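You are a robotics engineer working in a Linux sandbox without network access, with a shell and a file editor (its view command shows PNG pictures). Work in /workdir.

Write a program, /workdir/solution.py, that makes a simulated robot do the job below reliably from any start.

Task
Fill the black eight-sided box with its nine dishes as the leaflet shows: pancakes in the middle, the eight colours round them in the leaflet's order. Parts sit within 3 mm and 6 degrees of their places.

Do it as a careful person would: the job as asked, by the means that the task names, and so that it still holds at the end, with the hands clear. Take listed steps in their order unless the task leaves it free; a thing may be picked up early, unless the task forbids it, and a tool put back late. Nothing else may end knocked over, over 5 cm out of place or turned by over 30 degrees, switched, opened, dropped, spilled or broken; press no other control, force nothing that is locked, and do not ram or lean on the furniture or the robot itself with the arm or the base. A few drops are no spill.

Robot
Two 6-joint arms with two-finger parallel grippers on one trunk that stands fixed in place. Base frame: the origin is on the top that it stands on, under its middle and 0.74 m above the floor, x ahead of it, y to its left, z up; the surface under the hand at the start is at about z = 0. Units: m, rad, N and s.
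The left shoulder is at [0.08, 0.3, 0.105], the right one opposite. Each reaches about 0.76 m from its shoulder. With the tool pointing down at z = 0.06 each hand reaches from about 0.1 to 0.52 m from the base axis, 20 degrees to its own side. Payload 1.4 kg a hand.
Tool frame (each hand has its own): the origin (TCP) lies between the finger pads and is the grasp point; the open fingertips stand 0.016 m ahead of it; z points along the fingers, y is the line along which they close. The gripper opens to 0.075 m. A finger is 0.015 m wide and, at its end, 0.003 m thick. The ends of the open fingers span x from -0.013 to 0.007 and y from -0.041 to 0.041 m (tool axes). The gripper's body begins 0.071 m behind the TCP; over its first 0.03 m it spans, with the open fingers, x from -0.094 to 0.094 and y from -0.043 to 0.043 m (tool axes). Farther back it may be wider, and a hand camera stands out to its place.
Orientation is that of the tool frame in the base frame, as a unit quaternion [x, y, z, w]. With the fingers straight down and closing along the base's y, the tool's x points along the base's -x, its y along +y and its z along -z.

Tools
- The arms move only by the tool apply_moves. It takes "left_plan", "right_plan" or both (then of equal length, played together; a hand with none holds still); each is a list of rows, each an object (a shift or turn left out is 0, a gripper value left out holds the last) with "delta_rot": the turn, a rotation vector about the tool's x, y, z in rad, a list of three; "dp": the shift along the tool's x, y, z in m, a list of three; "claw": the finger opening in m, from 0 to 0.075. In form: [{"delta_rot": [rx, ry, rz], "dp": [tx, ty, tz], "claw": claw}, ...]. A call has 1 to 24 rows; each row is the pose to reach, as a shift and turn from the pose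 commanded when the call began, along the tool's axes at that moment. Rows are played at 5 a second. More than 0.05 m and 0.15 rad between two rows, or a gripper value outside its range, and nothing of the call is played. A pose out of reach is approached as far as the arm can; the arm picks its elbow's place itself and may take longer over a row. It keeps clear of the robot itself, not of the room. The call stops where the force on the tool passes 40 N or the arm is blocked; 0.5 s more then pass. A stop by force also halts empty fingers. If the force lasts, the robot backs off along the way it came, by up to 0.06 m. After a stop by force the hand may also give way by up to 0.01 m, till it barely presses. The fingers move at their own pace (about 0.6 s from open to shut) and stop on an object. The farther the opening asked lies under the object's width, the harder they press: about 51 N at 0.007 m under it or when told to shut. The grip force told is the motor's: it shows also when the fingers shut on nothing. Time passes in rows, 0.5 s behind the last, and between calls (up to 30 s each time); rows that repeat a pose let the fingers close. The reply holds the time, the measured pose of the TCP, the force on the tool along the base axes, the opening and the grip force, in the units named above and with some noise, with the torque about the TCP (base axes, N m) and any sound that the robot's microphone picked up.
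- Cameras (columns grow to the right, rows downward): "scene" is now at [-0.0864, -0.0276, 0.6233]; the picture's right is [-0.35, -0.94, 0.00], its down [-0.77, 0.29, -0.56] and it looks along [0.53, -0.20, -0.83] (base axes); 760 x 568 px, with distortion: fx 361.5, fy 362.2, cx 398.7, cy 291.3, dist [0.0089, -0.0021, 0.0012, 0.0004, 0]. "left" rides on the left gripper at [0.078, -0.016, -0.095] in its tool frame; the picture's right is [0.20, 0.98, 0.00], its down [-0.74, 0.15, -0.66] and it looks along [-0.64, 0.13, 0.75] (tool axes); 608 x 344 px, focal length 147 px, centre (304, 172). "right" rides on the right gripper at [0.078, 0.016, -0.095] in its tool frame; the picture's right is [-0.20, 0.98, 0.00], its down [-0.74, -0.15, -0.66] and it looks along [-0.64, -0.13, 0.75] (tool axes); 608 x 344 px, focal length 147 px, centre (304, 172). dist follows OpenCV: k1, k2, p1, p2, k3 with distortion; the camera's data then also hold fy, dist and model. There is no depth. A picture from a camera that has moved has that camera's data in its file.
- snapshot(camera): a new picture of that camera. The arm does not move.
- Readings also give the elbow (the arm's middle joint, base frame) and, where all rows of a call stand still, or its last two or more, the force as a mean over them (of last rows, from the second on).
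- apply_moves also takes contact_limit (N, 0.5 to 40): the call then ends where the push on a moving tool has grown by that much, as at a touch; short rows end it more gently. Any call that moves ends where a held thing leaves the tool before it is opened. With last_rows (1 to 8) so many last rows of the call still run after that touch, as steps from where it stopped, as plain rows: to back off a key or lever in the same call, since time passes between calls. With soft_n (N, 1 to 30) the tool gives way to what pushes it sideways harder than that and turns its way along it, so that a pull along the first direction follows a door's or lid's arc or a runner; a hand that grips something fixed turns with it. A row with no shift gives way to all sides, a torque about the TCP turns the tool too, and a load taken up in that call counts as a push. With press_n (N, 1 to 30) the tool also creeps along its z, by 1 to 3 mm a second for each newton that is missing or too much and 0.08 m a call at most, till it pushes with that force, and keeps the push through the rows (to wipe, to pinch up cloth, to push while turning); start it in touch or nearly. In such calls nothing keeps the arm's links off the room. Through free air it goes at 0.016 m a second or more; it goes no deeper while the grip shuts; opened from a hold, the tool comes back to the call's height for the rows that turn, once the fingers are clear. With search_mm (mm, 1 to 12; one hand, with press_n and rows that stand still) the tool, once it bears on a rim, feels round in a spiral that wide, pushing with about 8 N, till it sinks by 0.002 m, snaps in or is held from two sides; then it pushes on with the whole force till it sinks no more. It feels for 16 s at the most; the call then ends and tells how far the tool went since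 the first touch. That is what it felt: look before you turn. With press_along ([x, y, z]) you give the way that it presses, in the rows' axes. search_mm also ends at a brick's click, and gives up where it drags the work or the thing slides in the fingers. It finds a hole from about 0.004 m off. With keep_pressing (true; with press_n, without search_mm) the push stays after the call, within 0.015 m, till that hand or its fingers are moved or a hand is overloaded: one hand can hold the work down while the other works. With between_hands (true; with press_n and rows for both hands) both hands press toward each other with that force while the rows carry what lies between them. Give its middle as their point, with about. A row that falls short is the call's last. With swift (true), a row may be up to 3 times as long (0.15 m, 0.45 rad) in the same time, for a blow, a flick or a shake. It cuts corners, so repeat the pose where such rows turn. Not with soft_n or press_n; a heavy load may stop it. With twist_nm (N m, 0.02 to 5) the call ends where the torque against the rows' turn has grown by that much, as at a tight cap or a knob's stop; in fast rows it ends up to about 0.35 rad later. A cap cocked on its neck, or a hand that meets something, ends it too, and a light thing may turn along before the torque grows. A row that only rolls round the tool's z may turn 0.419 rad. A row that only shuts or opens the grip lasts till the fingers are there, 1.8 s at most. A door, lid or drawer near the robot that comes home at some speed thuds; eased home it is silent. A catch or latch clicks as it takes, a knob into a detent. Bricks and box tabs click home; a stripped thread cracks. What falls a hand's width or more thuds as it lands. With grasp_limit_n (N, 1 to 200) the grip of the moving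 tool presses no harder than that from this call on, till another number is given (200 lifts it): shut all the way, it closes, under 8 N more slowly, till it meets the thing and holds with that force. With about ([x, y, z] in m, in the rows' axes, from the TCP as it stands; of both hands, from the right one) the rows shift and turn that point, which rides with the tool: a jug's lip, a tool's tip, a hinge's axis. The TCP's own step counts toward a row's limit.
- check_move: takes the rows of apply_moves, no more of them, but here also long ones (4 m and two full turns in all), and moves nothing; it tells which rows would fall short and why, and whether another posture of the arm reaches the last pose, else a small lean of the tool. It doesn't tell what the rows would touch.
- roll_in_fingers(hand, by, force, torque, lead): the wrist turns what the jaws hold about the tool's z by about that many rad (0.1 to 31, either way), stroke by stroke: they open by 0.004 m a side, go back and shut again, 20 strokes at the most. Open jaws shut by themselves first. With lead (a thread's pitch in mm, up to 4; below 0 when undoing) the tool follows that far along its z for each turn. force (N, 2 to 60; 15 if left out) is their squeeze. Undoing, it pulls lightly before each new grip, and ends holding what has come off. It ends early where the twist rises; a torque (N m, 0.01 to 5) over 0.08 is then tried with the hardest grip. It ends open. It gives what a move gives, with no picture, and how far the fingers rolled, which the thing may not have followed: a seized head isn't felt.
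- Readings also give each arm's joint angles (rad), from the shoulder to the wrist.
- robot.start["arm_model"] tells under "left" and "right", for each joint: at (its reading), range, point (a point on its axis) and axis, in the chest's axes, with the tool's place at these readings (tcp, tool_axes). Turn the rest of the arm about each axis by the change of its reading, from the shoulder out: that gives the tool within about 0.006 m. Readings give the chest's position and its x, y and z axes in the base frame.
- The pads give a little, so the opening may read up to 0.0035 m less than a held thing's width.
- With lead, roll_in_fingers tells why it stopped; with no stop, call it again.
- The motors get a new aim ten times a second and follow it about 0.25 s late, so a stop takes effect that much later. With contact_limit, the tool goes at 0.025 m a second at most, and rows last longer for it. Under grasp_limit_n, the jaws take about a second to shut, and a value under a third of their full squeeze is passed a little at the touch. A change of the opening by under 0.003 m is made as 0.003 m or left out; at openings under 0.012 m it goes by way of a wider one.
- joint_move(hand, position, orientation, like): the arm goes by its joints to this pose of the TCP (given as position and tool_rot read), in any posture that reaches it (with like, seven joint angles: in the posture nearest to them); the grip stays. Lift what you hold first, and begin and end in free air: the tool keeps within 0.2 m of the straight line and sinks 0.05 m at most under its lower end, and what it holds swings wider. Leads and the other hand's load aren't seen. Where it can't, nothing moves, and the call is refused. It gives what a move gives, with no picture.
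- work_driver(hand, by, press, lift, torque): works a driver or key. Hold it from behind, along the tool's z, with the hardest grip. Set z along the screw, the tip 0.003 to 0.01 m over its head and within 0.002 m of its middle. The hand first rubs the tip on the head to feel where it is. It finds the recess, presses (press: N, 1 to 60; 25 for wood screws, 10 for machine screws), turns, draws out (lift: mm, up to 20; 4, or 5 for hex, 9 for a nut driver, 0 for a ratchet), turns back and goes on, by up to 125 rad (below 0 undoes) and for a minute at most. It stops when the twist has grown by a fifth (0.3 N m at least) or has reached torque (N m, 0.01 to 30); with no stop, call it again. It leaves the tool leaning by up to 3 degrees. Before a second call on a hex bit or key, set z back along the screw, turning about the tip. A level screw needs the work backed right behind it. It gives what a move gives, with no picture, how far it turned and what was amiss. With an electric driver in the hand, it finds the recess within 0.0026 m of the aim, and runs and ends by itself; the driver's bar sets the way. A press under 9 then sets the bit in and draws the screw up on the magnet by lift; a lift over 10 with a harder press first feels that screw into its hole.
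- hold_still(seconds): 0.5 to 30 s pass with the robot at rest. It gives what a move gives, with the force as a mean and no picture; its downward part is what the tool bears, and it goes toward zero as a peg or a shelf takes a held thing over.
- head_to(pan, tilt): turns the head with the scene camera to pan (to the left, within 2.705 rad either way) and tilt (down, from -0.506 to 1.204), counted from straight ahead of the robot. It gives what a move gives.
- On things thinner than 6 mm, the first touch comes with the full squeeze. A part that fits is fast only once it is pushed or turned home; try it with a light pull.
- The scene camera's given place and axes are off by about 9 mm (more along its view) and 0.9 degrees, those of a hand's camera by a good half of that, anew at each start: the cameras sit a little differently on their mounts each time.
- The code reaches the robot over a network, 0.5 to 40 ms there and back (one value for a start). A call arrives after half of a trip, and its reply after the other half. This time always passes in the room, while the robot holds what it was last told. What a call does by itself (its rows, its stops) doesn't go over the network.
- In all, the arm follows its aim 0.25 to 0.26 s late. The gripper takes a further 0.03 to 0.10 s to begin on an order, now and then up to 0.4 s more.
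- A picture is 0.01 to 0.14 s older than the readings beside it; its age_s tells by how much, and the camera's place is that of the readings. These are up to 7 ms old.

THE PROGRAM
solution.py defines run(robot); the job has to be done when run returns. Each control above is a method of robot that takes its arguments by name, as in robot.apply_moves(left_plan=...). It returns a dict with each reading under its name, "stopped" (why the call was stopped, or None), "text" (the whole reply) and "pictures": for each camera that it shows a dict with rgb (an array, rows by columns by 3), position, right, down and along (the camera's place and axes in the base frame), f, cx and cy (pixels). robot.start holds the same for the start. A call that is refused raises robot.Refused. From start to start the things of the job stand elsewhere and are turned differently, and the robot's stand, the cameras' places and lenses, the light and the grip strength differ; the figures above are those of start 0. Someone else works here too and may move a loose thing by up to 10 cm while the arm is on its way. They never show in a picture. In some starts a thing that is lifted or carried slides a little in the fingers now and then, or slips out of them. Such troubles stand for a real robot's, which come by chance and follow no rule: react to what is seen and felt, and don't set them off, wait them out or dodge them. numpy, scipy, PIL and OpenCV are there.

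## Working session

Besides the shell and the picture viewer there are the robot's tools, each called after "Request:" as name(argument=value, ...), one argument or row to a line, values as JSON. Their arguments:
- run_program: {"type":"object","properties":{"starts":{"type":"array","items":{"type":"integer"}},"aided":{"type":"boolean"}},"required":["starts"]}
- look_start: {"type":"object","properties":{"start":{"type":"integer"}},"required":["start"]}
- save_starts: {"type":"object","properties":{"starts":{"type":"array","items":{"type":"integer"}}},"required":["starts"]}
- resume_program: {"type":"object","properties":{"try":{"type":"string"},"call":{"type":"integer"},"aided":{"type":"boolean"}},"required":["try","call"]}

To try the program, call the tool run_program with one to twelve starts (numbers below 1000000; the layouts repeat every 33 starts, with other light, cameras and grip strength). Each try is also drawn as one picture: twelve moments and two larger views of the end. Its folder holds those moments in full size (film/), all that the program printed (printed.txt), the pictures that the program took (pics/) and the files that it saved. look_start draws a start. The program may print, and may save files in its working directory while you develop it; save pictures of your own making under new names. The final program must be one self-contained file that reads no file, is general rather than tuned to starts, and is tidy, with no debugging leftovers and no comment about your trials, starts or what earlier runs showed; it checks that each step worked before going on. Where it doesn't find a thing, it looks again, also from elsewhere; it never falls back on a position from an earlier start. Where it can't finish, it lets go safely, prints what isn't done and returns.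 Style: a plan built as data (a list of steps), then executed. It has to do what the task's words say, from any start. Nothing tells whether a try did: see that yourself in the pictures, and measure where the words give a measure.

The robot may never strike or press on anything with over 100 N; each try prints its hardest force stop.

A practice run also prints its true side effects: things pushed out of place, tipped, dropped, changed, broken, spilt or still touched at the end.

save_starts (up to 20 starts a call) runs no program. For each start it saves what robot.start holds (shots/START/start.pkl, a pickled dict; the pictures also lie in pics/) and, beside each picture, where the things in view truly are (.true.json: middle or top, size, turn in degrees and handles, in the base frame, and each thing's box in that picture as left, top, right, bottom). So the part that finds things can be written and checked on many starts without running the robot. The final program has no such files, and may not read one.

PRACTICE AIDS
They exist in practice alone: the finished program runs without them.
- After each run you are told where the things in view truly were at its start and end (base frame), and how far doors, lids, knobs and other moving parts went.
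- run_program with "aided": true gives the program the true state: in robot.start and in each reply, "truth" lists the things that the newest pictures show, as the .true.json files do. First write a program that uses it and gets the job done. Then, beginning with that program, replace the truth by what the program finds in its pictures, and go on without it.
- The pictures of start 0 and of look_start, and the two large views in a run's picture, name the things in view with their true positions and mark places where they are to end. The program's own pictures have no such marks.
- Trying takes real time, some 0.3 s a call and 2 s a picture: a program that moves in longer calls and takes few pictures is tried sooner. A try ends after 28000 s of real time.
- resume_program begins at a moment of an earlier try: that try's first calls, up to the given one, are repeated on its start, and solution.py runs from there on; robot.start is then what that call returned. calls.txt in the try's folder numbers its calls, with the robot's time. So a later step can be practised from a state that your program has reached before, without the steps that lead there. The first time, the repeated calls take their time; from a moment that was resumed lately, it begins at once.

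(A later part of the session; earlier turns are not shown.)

View /workdir/tmp/a.png

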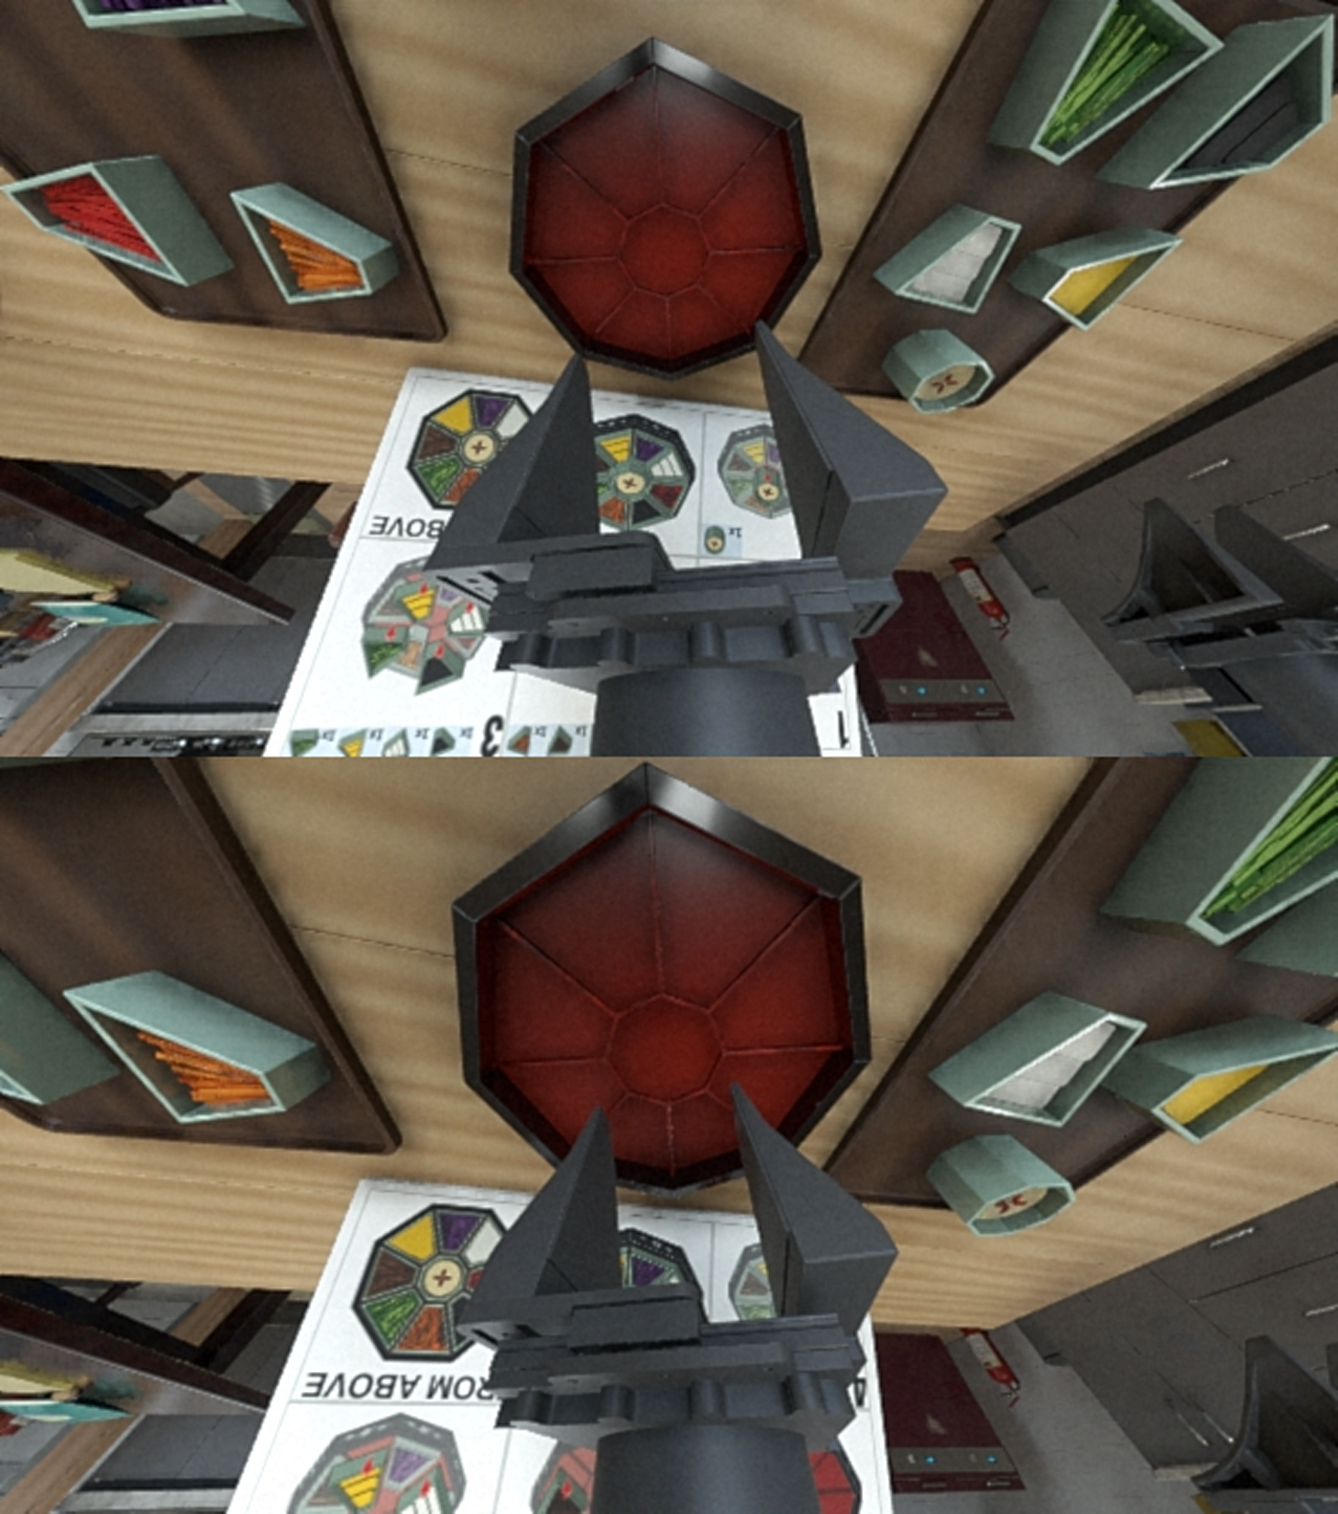

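```bash
cd /workdir && cat > kin.py <<'EOF'
import numpy as np
from scipy.spatial.transform import Rotation as Rot
J6=[0,1,3,4,5,6]
def rodr(v):
    a=np.linalg.norm(v)
    K=np.array([[0,-v[2],v[1]],[v[2],0,-v[0]],[-v[1],v[0],0]])
    if a<1e-9: return np.eye(3)+K
    return np.eye(3)+np.sin(a)/a*K+(1-np.cos(a))/a**2*K@K
def pose(R=np.eye(3),p=(0,0,0)):
    T=np.eye(4);T[:3,:3]=R;T[:3,3]=p;return T
def rv(R): return Rot.from_matrix(R[:3,:3]).as_rotvec()
class Kin:
    def __init__(s,start,hand):
        m=start['arm_model'][hand]
        c=np.array(start['chest position'])
        s.at=np.array(m['at'])[J6]; s.rng=np.array(m['range'])[J6]
        s.pt=np.array(m['point'])[J6]+c; ax=np.array(m['axis'])[J6]; s.ax=ax/np.linalg.norm(ax,axis=1)[:,None]
        s.T0=pose(Rot.from_matrix(np.array(m['tool_axes']).T).as_matrix(),np.array(m['tcp'])+c)
    def fk(s,q,jac=False):
        T=np.eye(4);A=[];P=[]
        for i in range(6):
            A.append(T[:3,:3]@s.ax[i]);P.append(T[:3,:3]@s.pt[i]+T[:3,3])
            R=rodr(s.ax[i]*(q[i]-s.at[i])); T=T@pose(R,s.pt[i]-R@s.pt[i])
        T=T@s.T0
        if not jac: return T
        A=np.array(A);P=np.array(P)
        return T,np.vstack([np.cross(A,T[:3,3]-P).T,A.T])
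    def ik(s,T,q):
        q=np.array(q,float)
        for _ in range(30):
            F,J=s.fk(q,True)
            e=np.r_[T[:3,3]-F[:3,3],rv(T[:3,:3]@F[:3,:3].T)]
            if np.abs(e).max()<1e-7:break
            d=np.linalg.solve(J.T@J+1e-7*np.eye(6),J.T@e); q+=d*min(1,0.3/np.abs(d).max())
        return q
def tool(r,h): return pose(Rot.from_quat(r[h+'_tool_rot']).as_matrix(),r[h+'_position'])
def joints(r,h): return np.array(r[h+'_joint angles'])[J6]
def campose(p): return pose(Rot.from_matrix(np.array([p['right'],p['down'],p['along']]).T).as_matrix(),p['position'])
EOF
cat > tmp/t1.py <<'EOF'
import sys; sys.path.insert(0,'.')
from kin import *; import pickle
np.set_printoptions(precision=1,suppress=True,linewidth=200)
log=pickle.load(open('runs/004_start0/log.pkl','rb'))
K=Kin(log[0][1],'right')
for name,kw,r in log[1:]:
    if name=='joint_move': C=pose(Rot.from_quat(kw['orientation']).as_matrix(),kw['position'])
    if name=='apply_moves': C=C@pose(p=kw['right_plan'][-1]['dp'])
    if name=='snapshot':
        if kw['camera']=='right': print('cam in tool',(np.linalg.inv(T)@campose(r['pictures']['right']))[:3].round(4).tolist())
        continue
    q=joints(r,'right');T=tool(r,'right');F=K.fk(q)
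    print('fk-read',(F[:3,3]-T[:3,3])*1e3,rv(F@np.linalg.inv(T))*1e3,'q',q*1e3,'cmd-q',(K.ik(C,q)-K.ik(T,q))*1e3)
for i in range(4):
  s=pickle.load(open(f'shots/{i}/start.pkl','rb'))
  for h in ['left','right']:
    K=Kin(s,h)
    print(h,(np.linalg.inv(K.T0)@campose(s['pictures'][h]))[:3].round(4).tolist())
K=Kin(s,'right');T,J=K.fk([0,0,np.pi/2,np.pi/2,np.pi/2,0],True);print(T.round(4));print(J.round(4).tolist())
K=Kin(s,'left');T,J=K.fk([0,0,np.pi/2,np.pi/2,np.pi/2,0],True);print(T.round(4));print(J.round(4).tolist())
EOF
python3 tmp/t1.py
```

```text
fk-read [ 0.  -0.2  0.1] [ 0.6 -0.1  1.5] q [ 396.  101. 1663. 1368. 1564.  -10.] cmd-q [ 1.3  5.1 -8.9 13.1  6.3  5.8]
cam in tool [[-0.2023, -0.7392, -0.6424, 0.0775], [0.9793, -0.1534, -0.1319, 0.0157], [-0.001, -0.6558, 0.7549, -0.0953]]
fk-read [ 0.5 -0.   0.4] [-0.2 -3.3  0.5] q [ 398.  101. 1803. 1225. 1564.   -7.] cmd-q [ 0.1  8.8  4.2 -3.2  8.3  4.6]
fk-read [-0.3 -0.2  0. ] [-1.1  1.   0.5] q [ 398.  117. 1904. 1108. 1562.   -3.] cmd-q [ 0.3 12.8  3.7 -2.4  9.4  0.9]
cam in tool [[-0.2044, -0.7389, -0.6421, 0.0774], [0.9789, -0.1531, -0.1355, 0.016], [0.0018, -0.6562, 0.7546, -0.0953]]
fk-read [-0.3 -0.2  0. ] [-0.7 -0.9  2.4] q [ 398.  117. 1904. 1108. 1562.   -3.] cmd-q [ 0.8  7.3  9.6 -4.8  9.8 -0.6]
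fk-read [-0.2  0.1  0.1] [-0.6  1.   2.4] q [ 398.  117. 1915. 1105. 1562.   -3.] cmd-q [ 1.2  5.8  0.1 -0.1  9.  -0.1]
fk-read [-0.1 -0.1  0.1] [-0.6  1.   0.4] q [ 396.  117. 1915. 1105. 1562.   -3.] cmd-q [ 2.   2.1  4.4 -0.6  9.   0.7]
fk-read [-0.2 -0.2  0.3] [0.6 0.1 0.4] q [ 396.  117. 1920. 1105. 1562.   -3.] cmd-q [ 1.4 -3.3  4.5 -1.5  8.2  0.1]
fk-read [ 0.1 -0.   0.2] [ 0.2 -1.1 -1.6] q [ 396.  117. 1923. 1105. 1562.   -3.] cmd-q [ 1.7 -6.6  5.4 -3.1  9.   2.4]
fk-read [ 0.2 -0.   0.3] [ 0.2 -1.1 -1.6] q [ 396.  117. 1923. 1105. 1562.   -3.] cmd-q [  1.5 -10.1   8.9  -3.1   9.    2.2]
fk-read [ 0.3 -0.1  0.3] [ 0.2 -2.1  0.4] q [ 398.  113. 1930. 1103. 1562.   -3.] cmd-q [ 2.9 -6.6  2.2 -1.8  9.4  3.6]
fk-read [ 0.3 -0.1  0.3] [ 0.2 -2.1 -0.6] q [ 400.  113. 1930. 1103. 1562.    0.] cmd-q [ 4.5 -6.6  2.2 -1.8  9.4  5.2]
fk-read [0.1 0.2 0.3] [ 0.2 -2.1  1.4] q [ 405.  113. 1930. 1103. 1562.    3.] cmd-q [ 4.2 -6.7  2.3 -1.8  9.5  4.9]
fk-read [ 0.2 -0.   0.3] [ 0.2 -2.  -0.6] q [ 405.  113. 1930. 1103. 1562.    5.] cmd-q [ 6.6 -6.8  2.3 -1.8  9.5  7.3]
fk-read [ 0.4 -0.2  0.3] [ 0.5 -4.  -0.6] q [ 410.  113. 1930. 1103. 1562.   10.] cmd-q [ 4.5 -7.9  3.7 -3.9  9.9  5.2]
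fk-read [0.3 0.1 0.4] [-0.3 -0.   1.4] q [ 414.  113. 1930. 1103. 1562.   12.] cmd-q [ 4.8 -4.3 -0.1  0.2  9.1  5.5]
fk-read [-0.1  0.   0.4] [-0.7 -0.2  1.4] q [ 414.  113. 1930. 1105. 1562.   12.] cmd-q [ 5.2 -6.5 -2.   2.4  9.5  5.9]
fk-read [-0.1 -0.   0.2] [0.9 0.1 1.4] q [ 414.  113. 1930. 1107. 1562.   12.] cmd-q [ 4.1 -7.8 -3.9  3.2  8.   4.8]
fk-read [0.1 0.2 0.2] [ 0.5 -1.1  1.3] q [ 414.  113. 1930. 1110. 1562.   12.] cmd-q [ 4.9 -8.3 -7.3  3.2  8.8  5.7]
fk-read [0.2 0.1 0.2] [ 0.9 -2.   1.3] q [ 414.  112. 1930. 1110. 1562.   12.] cmd-q [  4.5  -8.7 -10.1   6.4   8.8   5.2]
fk-read [-0.2 -0.2 -0.5] [-0.3 -0.3  1.3] q [ 414.  112. 1929. 1115. 1562.   12.] cmd-q [ 4.5 -8.9 -9.9  4.4  9.3  5.2]
fk-read [-0.3 -0.1  0. ] [-0.3 -0.3  1.3] q [ 414.  112. 1925. 1119. 1562.   12.] cmd-q [  4.9 -10.2 -10.4   6.2   9.2   5.6]
fk-read [-0.4 -0.2 -0.1] [-0.7  1.7  1.3] q [ 414.  112. 1925. 1119. 1562.   12.] cmd-q [  4.5  -8.8 -11.2   7.6   8.8   5.2]
left [[0.202, -0.7386, -0.6432, 0.0788], [0.9794, 0.1526, 0.1323, -0.0162], [0.0005, -0.6566, 0.7542, -0.0946]]
right [[-0.2039, -0.7384, -0.6428, 0.0774], [0.979, -0.1536, -0.134, 0.0161], [0.0002, -0.6566, 0.7542, -0.095]]
left [[0.2039, -0.7387, -0.6425, 0.0768], [0.979, 0.1526, 0.1353, -0.0155], [-0.0019, -0.6566, 0.7543, -0.0945]]
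right [[-0.202, -0.739, -0.6428, 0.0782], [0.9794, -0.1536, -0.1312, 0.0157], [-0.0018, -0.656, 0.7547, -0.0951]]
left [[0.2035, -0.7383, -0.6431, 0.0772], [0.9791, 0.1538, 0.1332, -0.0166], [0.0005, -0.6568, 0.7541, -0.0945]]
right [[-0.2021, -0.7386, -0.6432, 0.078], [0.9794, -0.1522, -0.1329, 0.0165], [0.0002, -0.6568, 0.7541, -0.0952]]
left [[0.2001, -0.7389, -0.6434, 0.078], [0.9798, 0.1512, 0.1311, -0.0169], [0.0005, -0.6566, 0.7542, -0.0948]]
right [[-0.2057, -0.738, -0.6427, 0.0779], [0.9786, -0.1547, -0.1356, 0.0167], [0.0006, -0.6569, 0.754, -0.0956]]
[[-1.  -0.  -0.   0.3]
 [-0.   1.   0.  -0.3]
 [ 0.   0.  -1.   0.2]
 [ 0.   0.   0.   1. ]]
[[0.0, 0.0838, -0.1803, -0.2403, 0.0, 0.0], [0.221, 0.0, -0.0, -0.0, -0.1662, 0.044], [-0.0, -0.2011, -0.201, 0.044, 0.0, 0.0], [0.0, -0.0001, -0.0001, -0.0001, -1.0, -0.0001], [0.0, 1.0, 1.0, 1.0, -0.0001, 0.0], [1.0, 0.0, -0.0, -0.0, 0.0001, -1.0]]
[[-1.  -0.   0.   0.3]
 [-0.   1.  -0.   0.3]
 [-0.  -0.  -1.   0.2]
 [ 0.   0.   0.   1. ]]
[[-0.0, 0.0838, -0.1803, -0.2402, -0.0, 0.0], [-0.2209, 0.0, -0.0, -0.0, 0.1663, -0.044], [-0.0, -0.2009, -0.2009, 0.0441, -0.0001, 0.0], [0.0, -0.0001, -0.0001, -0.0001, 1.0, -0.0], [0.0, 1.0, 1.0, 1.0, 0.0001, 0.0001], [-1.0, 0.0, -0.0, -0.0, -0.0001, 1.0]]
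```

```bash
cd /workdir && cat > arm0.py <<'EOF'
def down(yaw):
    return (Rot.from_euler('z', yaw) * Rot.from_quat([0, 1, 0, 0])).as_matrix()
LOG=[]
class Arm:
    def __init__(s,robot,hand):
        s.robot=robot;s.h=hand;s.K=Kin(robot.start,hand);s.r=robot.start
        s.qc=joints(s.r,hand); T=s.K.fk(s.qc); T[2,3]+=0.01
        s.r=robot.joint_move(hand=hand,position=T[:3,3].tolist(),orientation=Rot.from_matrix(T[:3,:3]).as_quat().tolist())
        s.qc=s.K.ik(T,s.qc); s.C=T
    def guess(s,T):
        b=s.K.pt[0]; az=np.arctan2(T[1,3]-b[1],T[0,3]-b[0]); yaw=np.arctan2(-T[1,0],-T[0,0])
        sg=s.K.ax[0][2]; roll=(az-yaw+np.pi)%(2*np.pi)-np.pi
        return s.K.ik(T,[sg*az,0.3,1.6,1.2,np.pi/2,roll*sg])
    def play(s,qs,claw=None,tag='',**kw):
        for i in range(0,len(qs),24):
            Ci=np.linalg.inv(s.C);rows=[]
            for q in qs[i:i+24]:
                T=s.K.fk(q);D=Ci@T
                rows.append({'dp':D[:3,3].tolist(),'delta_rot':rv(D).tolist()})
                if claw is not None: rows[-1]['claw']=claw
            s.r=s.robot.apply_moves(**{s.h+'_plan':rows},**kw); s.C=T;s.qc=np.array(q)
            if s.r['stopped']: print('STOP',s.r['stopped'])
        s.T=tool(s.r,s.h); s.q=s.K.ik(s.T,joints(s.r,s.h))
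        LOG.append(dict(kind='move',tag=tag,h=s.h,qs=np.array(qs),r={k:v for k,v in s.r.items() if k.startswith(s.h) or k in('t','stopped')}))
    def goq(s,q,step=0.1,hold=0,**kw):
        A,B=s.K.fk(s.qc),s.K.fk(q)
        n=int(max(np.abs(q-s.qc).max()/step,np.linalg.norm(rv(A@np.linalg.inv(B)))/step,np.linalg.norm(A[:3,3]-B[:3,3])/(step*0.3)))+1
        s.play([s.qc+(q-s.qc)*(i+1)/n for i in range(n)]+[q]*hold,**kw)
    def ok(s,q): return np.all(q>s.K.rng[:,0]+0.02) and np.all(q<s.K.rng[:,1]-0.02)
    def snap(s,tag='',cam=None):
        r=s.robot.snapshot(camera=cam or s.h)
        LOG.append(dict(kind='pic',tag=tag,h=s.h,cam=cam or s.h,pic=r['pictures'][cam or s.h],truth=r.get('truth'),qc=s.qc,r={k:v for k,v in s.r.items() if k.startswith(s.h) or k=='t'}))
EOF
cat > exp1.py <<'EOF'
import pickle
def run(robot):
    rng=np.random.default_rng(int(robot.start['pictures']['scene']['f']*10))
    LOG.append(dict(kind='start',start=robot.start))
    box = [t for t in robot.start['truth'] if 'box' in t['name']][0]
    bx, by = box['centre'][:2]
    for h in ['right','left']:
        a=Arm(robot,h); b=a.K.pt[0]
        home=a.qc.copy()
        n=0
        while n<(44 if h=='right' else 16):
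            if h=='right':
                if n<22: p=np.r_[bx+rng.uniform(-.06,.06),by+rng.uniform(-.06,.06),rng.uniform(.075,.13)]
                elif n<33: p=np.r_[bx+rng.uniform(-.1,.06),by+rng.uniform(-.33,-.18),rng.uniform(.085,.13)]
                else: p=np.r_[bx+rng.uniform(-.12,.06),by+rng.uniform(.15,.28),rng.uniform(.095,.13)]
            else: p=np.r_[bx+rng.uniform(-.12,.08),by+rng.uniform(.18,.3),rng.uniform(.095,.13)]
            az=np.arctan2(p[1]-b[1],p[0]-b[0])
            T=pose(rodr(np.r_[rng.normal(0,.06,2),0])@down(az+rng.uniform(-1.9,1.9)),p)
            q=a.guess(T)
            if not a.ok(q) or np.abs(a.K.fk(q)-T).max()>1e-4 or q[2]<0.3: continue
            a.goq(q,claw=[0.075,0.055,0.03,0.065][n%4],hold=2,tag='view');a.snap('view');n+=1
            if n%8==0: a.snap('scene','scene')
        if h=='right':
            for p in [[bx-0.04,by,0.09],[bx+0.05,by+0.04,0.09]]:
                q0=a.guess(pose(down(0.3),p))
                for k in range(16):
                    a.goq(q0+rng.normal(0,.05,6)*[1,.5,.5,1,1,1],tag='big')
                    a.goq(q0,step=[0.1,0.02,0.008,0.004][k%4],tag='back%d'%(k%4))
                    a.goq(q0,tag='wait')
                    if k%2==0: a.snap('rep')
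                for sg in [1,-1,1,-1]:
                    for k in range(14): a.goq(a.qc+sg*0.0025*np.array([1,1,-1,1,1,1]),tag='stair')
        q=a.guess(pose(down(-0.7 if h=='right' else 0),[0.22,-0.5,0.13] if h=='right' else [0.3,0.3,0.13]))
        a.goq(q)
        for w in [0.075,0.055,0.035,0.015,0.0,0.075]:
            a.goq(q,claw=w,hold=4);a.snap('claw')
        a.snap('scene','scene')
    pickle.dump(LOG,open('log.pkl','wb'))
EOF
cat kin.py arm0.py exp1.py > solution.py
```

```text
(no output)
```

Request:
run_program(
  starts=[2,6],
  aided=true,
)

```text
start 2: the program ran to its end; ended at 497 s after 397 calls; force stops 0; side effects: none; picture: runs/005_start2/film.png
truly, at the start (base frame, m): eight-sided lacquer box middle [0.295, -0.17, 0.015], turned -90.0 degrees; carrot dish middle [0.39, -0.363, 0.022], turned 10.0 degrees; cucumber dish middle [0.213, 0.033, 0.022], turned -106.0 degrees; beef dish middle [0.231, -0.478, 0.022], turned 39.0 degrees; egg yolk dish middle [0.317, 0.11, 0.022], turned 1.0 degrees; red cabbage dish middle [0.258, -0.357, 0.022], turned 126.0 degrees; radish dish middle [0.309, 0.015, 0.022], turned -99.0 degrees; red pepper dish middle [0.402, -0.484, 0.022], turned 75.0 degrees; black mushroom dish middle [0.232, 0.117, 0.022], turned 171.0 degrees; pancake dish middle [0.422, 0.087, 0.029], turned 87.0 degrees; platter leaflet middle [0.587, -0.234, 0.133], turned -93.0 degrees; tray of four dishes middle [0.317, -0.43, 0.007], turned -89.0 degrees; tray of five dishes middle [0.313, 0.062, 0.007], turned -94.0 degrees
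truly, at the end (base frame, m): eight-sided lacquer box middle [0.295, -0.17, 0.015], turned -90.0 degrees; carrot dish middle [0.39, -0.363, 0.022], turned 10.0 degrees; cucumber dish middle [0.213, 0.033, 0.022], turned -106.0 degrees; beef dish middle [0.231, -0.478, 0.022], turned 39.0 degrees; egg yolk dish middle [0.317, 0.11, 0.022], turned 1.0 degrees; red cabbage dish middle [0.258, -0.357, 0.022], turned 126.0 degrees; radish dish middle [0.309, 0.015, 0.022], turned -99.0 degrees; red pepper dish middle [0.402, -0.484, 0.022], turned 75.0 degrees; black mushroom dish middle [0.232, 0.117, 0.022], turned 171.0 degrees; pancake dish middle [0.422, 0.087, 0.029], turned 87.0 degrees; tray of four dishes middle [0.317, -0.43, 0.007], turned -89.0 degrees; patchwork cloth middle [0.325, -0.739, 0.025], its own corners [[0.334, -0.753, 0.005], [0.318, -0.851, 0.008], [0.316, -0.719, 0.062], [0.28, -0.653, 0.006]], 15% lying open; tray of five dishes middle [0.313, 0.062, 0.007], turned -94.0 degrees; flat bamboo basket middle [0.305, -0.745, 0.018], turned -90.0 degrees

start 6: the program ran to its end; ended at 500 s after 399 calls; force stops 0; side effects: none; picture: runs/005_start6/film.png
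truly, at the start (base frame, m): eight-sided lacquer box middle [0.296, -0.173, 0.015], turned -90.0 degrees; carrot dish middle [0.405, -0.385, 0.022], turned 105.0 degrees; cucumber dish middle [0.236, 0.018, 0.022], turned 78.0 degrees; beef dish middle [0.26, -0.466, 0.022], turned -18.0 degrees; egg yolk dish middle [0.368, 0.12, 0.022], turned -167.0 degrees; red cabbage dish middle [0.208, -0.369, 0.022], turned -170.0 degrees; radish dish middle [0.321, 0.015, 0.022], turned -97.0 degrees; red pepper dish middle [0.373, -0.469, 0.022], turned 1.0 degrees; black mushroom dish middle [0.239, 0.114, 0.022], turned 173.0 degrees; pancake dish middle [0.418, 0.005, 0.029], turned 85.0 degrees; tray of four dishes middle [0.313, -0.427, 0.007], turned -84.0 degrees; tray of five dishes middle [0.323, 0.063, 0.007], turned -92.0 degrees; patchwork cloth middle [0.325, -0.739, 0.025], its own corners [[0.334, -0.753, 0.005], [0.318, -0.851, 0.008], [0.316, -0.719, 0.062], [0.28, -0.653, 0.006]], 15% lying open; flat bamboo basket middle [0.305, -0.745, 0.018], turned -90.0 degrees; platter leaflet middle [0.588, -0.096, 0.133], turned -87.0 degrees
truly, at the end (base frame, m): eight-sided lacquer box middle [0.296, -0.173, 0.015], turned -90.0 degrees; carrot dish middle [0.405, -0.385, 0.022], turned 105.0 degrees; cucumber dish middle [0.236, 0.018, 0.022], turned 78.0 degrees; beef dish middle [0.26, -0.466, 0.022], turned -18.0 degrees; egg yolk dish middle [0.368, 0.12, 0.022], turned -167.0 degrees; red cabbage dish middle [0.208, -0.369, 0.022], turned -170.0 degrees; radish dish middle [0.321, 0.015, 0.022], turned -97.0 degrees; red pepper dish middle [0.373, -0.469, 0.022], turned 1.0 degrees; black mushroom dish middle [0.239, 0.114, 0.022], turned 173.0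 degrees; pancake dish middle [0.418, 0.005, 0.029], turned 85.0 degrees; tray of four dishes middle [0.313, -0.427, 0.007], turned -84.0 degrees; tray of five dishes middle [0.323, 0.063, 0.007], turned -92.0 degrees; patchwork cloth middle [0.325, -0.739, 0.025], its own corners [[0.334, -0.753, 0.005], [0.318, -0.851, 0.008], [0.316, -0.719, 0.062], [0.28, -0.653, 0.006]], 15% lying open; flat bamboo basket middle [0.305, -0.745, 0.018], turned -90.0 degrees
```

```bash
cd /workdir && python3 -c "import matplotlib; print(matplotlib.__version__)"; cat > tmp/t2.py <<'EOF'
import sys; sys.path.insert(0,'.')
from kin import *; import pickle
np.set_printoptions(precision=1,suppress=True,linewidth=220)
for run in ['runs/005_start2','runs/005_start6']:
    L=pickle.load(open(run+'/log.pkl','rb'))
    K=Kin(L[0]['start'],'right')
    prev=None;E={}
    st=[]
    for e in L:
        if e['kind']!='move' or e['h']!='right':continue
        q=joints(e['r'],'right'); q=np.linalg.lstsq(np.vstack([np.eye(6)/3e-4,K.fk(q,True)[1][:3]/1e-4]),np.r_[np.zeros(6),(np.array(e['r']['right_position'])-K.fk(q)[:3,3])/1e-4],rcond=None)[0]+q
        qc=e['qs'][-1]
        if prev is not None:
            sg=np.sign(qc-prev[0])
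            E.setdefault(e['tag'],[]).append((sg,(qc-q)*1e3,(q-prev[1])*1e3,np.abs(qc-prev[0])))
        prev=(qc,q)
    for t in ['view','back0','back1','back2','back3']:
        sg=np.array([x[0] for x in E[t]]);er=np.array([x[1] for x in E[t]]);big=np.array([x[3] for x in E[t]])>0.02
        print(t,' | '.join('+%.1f(%.1f) -%.1f(%.1f)'%(er[(sg[:,j]>0)&big[:,j],j].mean(),er[(sg[:,j]>0)&big[:,j],j].std(),-er[(sg[:,j]<0)&big[:,j],j].mean(),er[(sg[:,j]<0)&big[:,j],j].std()) for j in range(6)))
    print('wait drift',np.abs([x[2] for x in E['wait']]).mean(0),np.abs([x[2] for x in E['wait']]).max(0))
    er=np.array([x[1] for x in E['stair']])
    for j in range(6): print('J%d'%(j+1),' '.join('%d'%round(v) for v in er[:56,j]))
    for j in range(1,4): print('J%d'%(j+1),' '.join('%d'%round(v) for v in er[56:,j]))
EOF
python3 tmp/t2.py 2>/dev/null; grep -c STOP runs/005_start*/printed.txt
```

```text
view +2.0(2.4) -2.5(2.2) | +8.2(3.8) -8.3(3.5) | +6.4(4.8) -9.6(5.5) | +5.4(3.9) -2.3(2.5) | +5.4(1.4) -5.7(2.3) | +5.4(2.2) -4.6(2.2)
back0 +3.7(2.1) -3.7(1.3) | +7.6(2.6) -nan(nan) | +6.4(4.3) -nan(nan) | +2.2(0.3) -7.6(2.1) | +7.7(3.1) -7.0(3.0) | +6.4(1.8) -4.3(2.0)
back1 +3.5(1.0) -6.0(1.5) | +8.2(2.9) -nan(nan) | +10.0(3.6) -5.1(7.5) | +3.1(3.6) -3.4(1.6) | +6.9(1.6) -7.3(1.6) | +5.1(3.2) -5.8(4.2)
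back2 +2.3(0.5) -4.8(1.3) | +10.4(0.0) -12.0(0.0) | +nan(nan) -9.4(1.6) | +5.6(3.2) -6.1(3.1) | +6.0(0.8) -8.4(1.4) | +3.1(2.3) -nan(nan)
back3 +4.6(2.0) -4.8(0.0) | +7.6(2.6) -nan(nan) | +7.2(3.0) -10.0(0.0) | +-3.4(0.0) -4.9(4.6) | +6.9(2.6) -nan(nan) | +3.1(2.8) -6.3(1.3)
wait drift [0.4 0.1 0.3 0.3 0.2 0.2] [2.2 1.2 1.7 2.1 1.8 2. ]
J1 9 9 7 8 3 6 0 3 3 1 3 5 1 4 1 -1 -4 -3 -4 -4 -4 -7 -4 -6 -4 -2 -4 -7 -4 -2 1 1 4 5 5 6 8 4 5 2 3 5 3 0 2 -1 -2 -2 -5 -7 -8 -9 -1 -4 -6 -3
J2 8 5 7 8 11 14 3 5 8 6 8 5 8 10 8 5 3 0 -2 -2 -5 -8 -7 -9 -12 -6 -10 -12 -10 -7 -3 -2 2 3 2 5 7 7 10 13 7 10 7 3 1 -1 -2 -6 -9 -10 -7 -10 -7 -10 -12 -8
J3 -8 -6 -7 -5 -9 -11 -5 -7 -10 -7 -8 -4 -6 -8 -6 -3 -1 2 4 3 6 8 7 10 12 4 7 9 6 4 1 -1 -4 -4 -4 -4 -6 -9 -12 -14 -6 -9 -6 -3 -1 2 4 7 9 11 7 8 8 10 13 7
J4 -3 0 0 2 4 7 4 5 7 5 7 3 5 8 5 3 1 -2 -3 -4 -6 -9 -3 -5 -8 -1 -4 -6 -4 -1 1 0 2 3 0 1 2 3 7 6 3 6 4 1 -2 -4 -4 -6 -9 -9 -3 -5 -8 -8 -11 -6
J5 14 10 7 10 7 10 1 4 6 4 6 9 6 9 6 4 1 1 -2 -2 -5 -7 -7 -9 -7 -5 -8 -10 -8 -5 -3 -2 0 2 3 6 8 4 6 4 8 9 7 4 3 1 0 -2 -5 -7 -7 -9 -2 -4 -7 -7
J6 8 9 9 10 7 10 5 8 8 4 6 9 6 9 6 4 1 -1 -2 -4 -4 -6 -5 -7 -5 -3 -6 -8 -6 -3 -1 0 2 5 5 6 8 4 6 4 6 9 6 4 5 3 1 1 -2 -4 -5 -5 0 -3 -6 -5
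J2 -4 -1 1 4 6 3 5 8 11 12 1 4 6 8 6 3 2 -1 -4 -6 -8 -11 -7 -10 -12 -15 -15 -15 -12 -11 -9 -7 -4 -1 1 5 4 6 9 12 13 15 13 4 2 -1 -3 -6 -8 -10 -9 -12 -14 -15 -11 -12
J3 -7 -8 -10 -8 -10 0 -3 -7 -9 -10 0 -3 -5 -8 -5 -3 -2 0 3 4 6 8 0 3 6 8 9 11 9 7 4 3 -1 -3 -5 -9 -2 -4 -7 -10 -12 -15 -12 -2 0 2 4 6 8 11 3 6 9 10 6 8
J4 3 3 6 2 4 -1 2 3 5 7 0 2 5 7 5 2 2 -1 -3 -2 -5 -6 1 -3 -6 -6 -8 -9 -6 -4 -1 -4 -1 2 4 8 -2 1 3 4 7 9 7 1 0 -3 -5 -4 -7 -9 -2 -4 -8 -7 -6 -7
view +2.9(2.1) -4.0(1.8) | +10.1(4.2) -9.8(3.9) | +7.0(4.5) -8.8(6.2) | +2.8(4.7) -5.0(4.1) | +5.0(2.6) -4.6(1.5) | +4.8(2.6) -6.9(2.9)
back0 +3.9(1.2) --0.9(2.9) | +nan(nan) -9.1(1.6) | +4.5(4.2) -12.5(5.8) | +1.2(4.2) -0.7(4.2) | +5.7(2.2) -4.7(1.0) | +nan(nan) -1.7(2.0)
back1 +3.7(2.1) -0.9(0.0) | +5.4(0.0) -10.7(0.0) | +1.5(3.3) -6.2(4.3) | +2.0(3.3) -4.3(4.9) | +5.7(1.1) -4.3(1.4) | +6.8(1.4) -4.5(1.5)
back2 +3.3(1.3) -4.0(1.9) | +6.4(0.7) -nan(nan) | +nan(nan) -9.2(4.4) | +5.8(3.6) -2.6(3.4) | +5.6(1.0) -5.7(2.3) | +1.0(0.4) -4.5(2.6)
back3 +4.2(1.3) -0.9(0.3) | +8.6(2.9) -12.5(0.0) | +0.2(2.4) -12.3(0.0) | +4.5(2.3) -3.7(0.0) | +4.8(2.1) -4.3(1.0) | +3.2(3.1) -5.5(0.8)
wait drift [0.3 0.2 0.2 0.2 0.1 0.3] [3.  3.1 1.7 1.7 2.  3.9]
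J1 0 2 5 6 5 7 3 5 4 2 -1 2 4 7 4 2 2 0 -1 -3 -4 -5 -1 -4 -4 -3 -4 -5 -2 -3 1 4 5 6 8 4 6 4 7 2 4 7 4 3 4 1 -1 -2 -3 -6 -8 -2 -4 -3 -2 -4
J2 8 9 11 8 11 8 11 9 8 7 10 12 8 10 8 2 0 -3 -5 -7 -10 -13 -8 -11 -2 -4 -4 -7 -6 -2 1 3 6 5 4 6 9 4 5 8 7 9 6 4 1 -1 -3 -6 -8 -11 -11 -2 -4 -7 -6 -9
J3 -7 -9 -12 -10 -9 -8 -11 -8 -8 -9 -12 -13 -10 -12 -10 -4 -2 1 2 5 7 9 7 9 -1 2 4 4 1 -2 -4 -7 -7 -5 -6 -8 -10 -8 -10 -13 -9 -11 -5 -3 0 3 5 7 4 6 8 0 2 5 6 9
J4 2 3 5 -2 0 1 3 0 3 2 5 5 2 5 3 1 -2 -3 -2 -6 -9 -8 -8 -10 -1 -6 -5 -5 -3 -1 1 2 0 -3 0 1 3 3 5 7 4 7 1 0 -2 -5 -7 -3 0 -2 -5 -3 -5 -8 -8 -9
J5 4 7 10 7 9 10 5 8 10 1 3 6 8 11 8 5 3 1 1 -1 -4 -6 -2 -4 -7 -9 -5 -7 -5 -4 0 1 5 5 7 3 5 6 10 6 8 11 8 6 3 1 -2 -1 -2 -6 -9 -4 -7 -9 -5 -7
J6 4 6 9 2 5 5 3 7 8 5 4 6 4 6 4 1 -1 -4 -4 -7 -9 -11 0 -3 -4 -5 -5 -6 -3 -3 0 2 5 7 8 5 8 10 13 -1 2 4 2 -1 -1 -6 -8 -2 -2 -5 -6 -2 -5 -5 -5 -8
J2 -10 -8 -5 -3 0 2 5 7 10 9 12 14 11 13 10 8 6 3 1 -2 -4 -7 -7 -10 -12 -13 -15 -8 -6 -3 -1 1 4 6 9 9 11 14 9 10 13 9 6 3 1 0 -3 -5 -8 -10 -12 -15 -16 -8 -10 -13
J3 1 -2 -4 -7 -9 -11 -14 -14 -17 -11 -14 -17 -15 -17 -15 -12 -10 -6 -5 -3 0 2 -2 1 3 4 6 -3 -5 -7 -8 -10 -13 -14 -16 -9 -12 -14 -12 -12 -15 -13 -10 -8 -5 -8 -5 -4 0 1 3 4 6 -3 -1 2
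J4 3 4 6 9 11 7 9 5 9 5 8 11 8 9 7 6 2 -1 2 0 0 -3 4 0 -2 -3 -6 1 1 4 -1 2 5 6 9 3 6 8 7 8 11 7 5 4 1 6 4 1 -2 0 -2 -2 -4 2 -1 -5
runs/005_start2/printed.txt:0
runs/005_start6/printed.txt:0Traceback (most recent call last):
  File "<string>", line 1, in <module>
    import matplotlib; print(matplotlib.__version__)
    ^^^^^^^^^^^^^^^^^
ModuleNotFoundError: No module named 'matplotlib'
```

```bash
cd /workdir && cat > tmp/t3.py <<'EOF'
import sys; sys.path.insert(0,'.')
from kin import *; import pickle,cv2
out=[]
for run,idx in [('runs/005_start2',[3,24,36]),('runs/005_start6',[5,26,38])]:
    L=pickle.load(open(run+'/log.pkl','rb'))
    P=[e for e in L if e['kind']=='pic' and e['tag']=='view']
    out.append(np.hstack([cv2.resize(P[i]['pic']['rgb'][20:230,200:410],None,fx=3,fy=3,interpolation=cv2.INTER_CUBIC) for i in idx]))
cv2.imwrite('tmp/a.png',np.vstack(out)[...,::-1])
EOF
python3 tmp/t3.py
```

```text
(no output)
```

View /workdir/tmp/a.png

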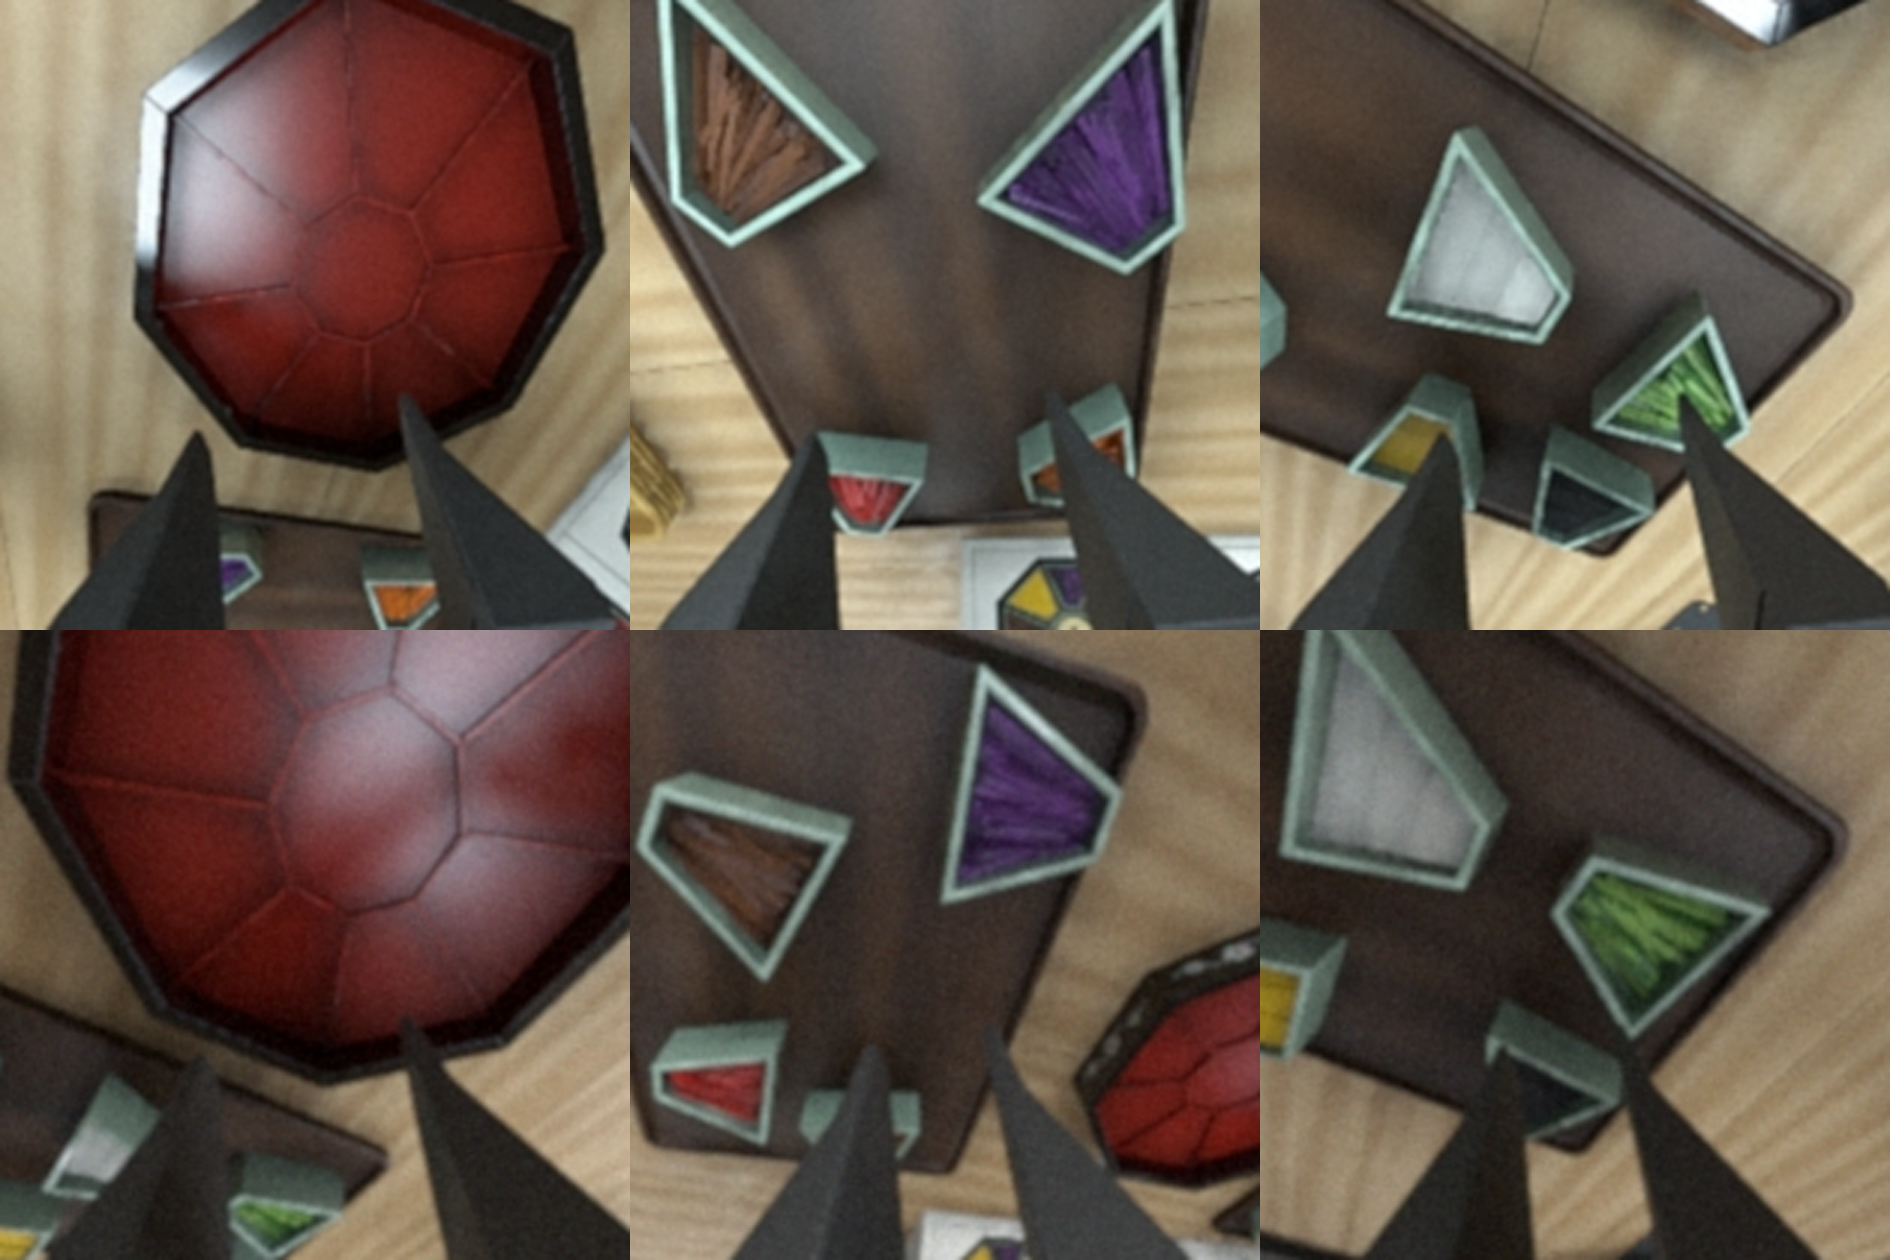

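```bash
cd /workdir
cat > tmp/t3.py <<'EOF'
import sys; sys.path.insert(0,'.')
from kin import *; import pickle,cv2
L=pickle.load(open('runs/005_start2/log.pkl','rb'))
P=[e for e in L if e['kind']=='pic' and e['h']=='right' and e['cam']=='right' and abs(e['r']['right_width']-0.075)<0.001]
A=np.array([e['pic']['rgb'] for e in P if e['tag']!='rep']).astype(float); print(len(A))
m=A.mean(0)
P=[e for e in L if e['kind']=='pic' and e['h']=='right' and e['cam']=='right' and abs(e['r']['right_width']-0.03)<0.001]
m2=np.array([e['pic']['rgb'] for e in P]).astype(float).mean(0)
def f(m):
    im=cv2.resize(np.clip(m[135:285,185:445]*2,0,255).astype(np.uint8),None,fx=5,fy=5,interpolation=cv2.INTER_CUBIC)
    for x in range(200,445,20): cv2.putText(im,str(x),((x-185)*5-12,14),0,0.45,(255,0,0));cv2.line(im,((x-185)*5+2,16),((x-185)*5+2,26),(255,0,0))
    for y in range(140,285,20): cv2.putText(im,str(y),(12,(y-135)*5+6),0,0.45,(255,0,0));cv2.line(im,(0,(y-135)*5+2),(10,(y-135)*5+2),(255,0,0))
    return im
cv2.imwrite('tmp/a.png',np.vstack([f(m),f(m2)])[...,::-1])
EOF
python3 tmp/t3.py; python3 -c "
import cv2,numpy as np
a=cv2.imread('/workdir/shots/0/pics/000_scene.png')[190:330,10:170];b=cv2.imread('/workdir/shots/8/pics/000_scene.png')[160:300,100:260]
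cv2.imwrite('/workdir/tmp/b.png',cv2.resize(cv2.convertScaleAbs(np.hstack([a,b]),alpha=1.5),None,fx=4,fy=4,interpolation=cv2.INTER_CUBIC))"
```

```text
13
```

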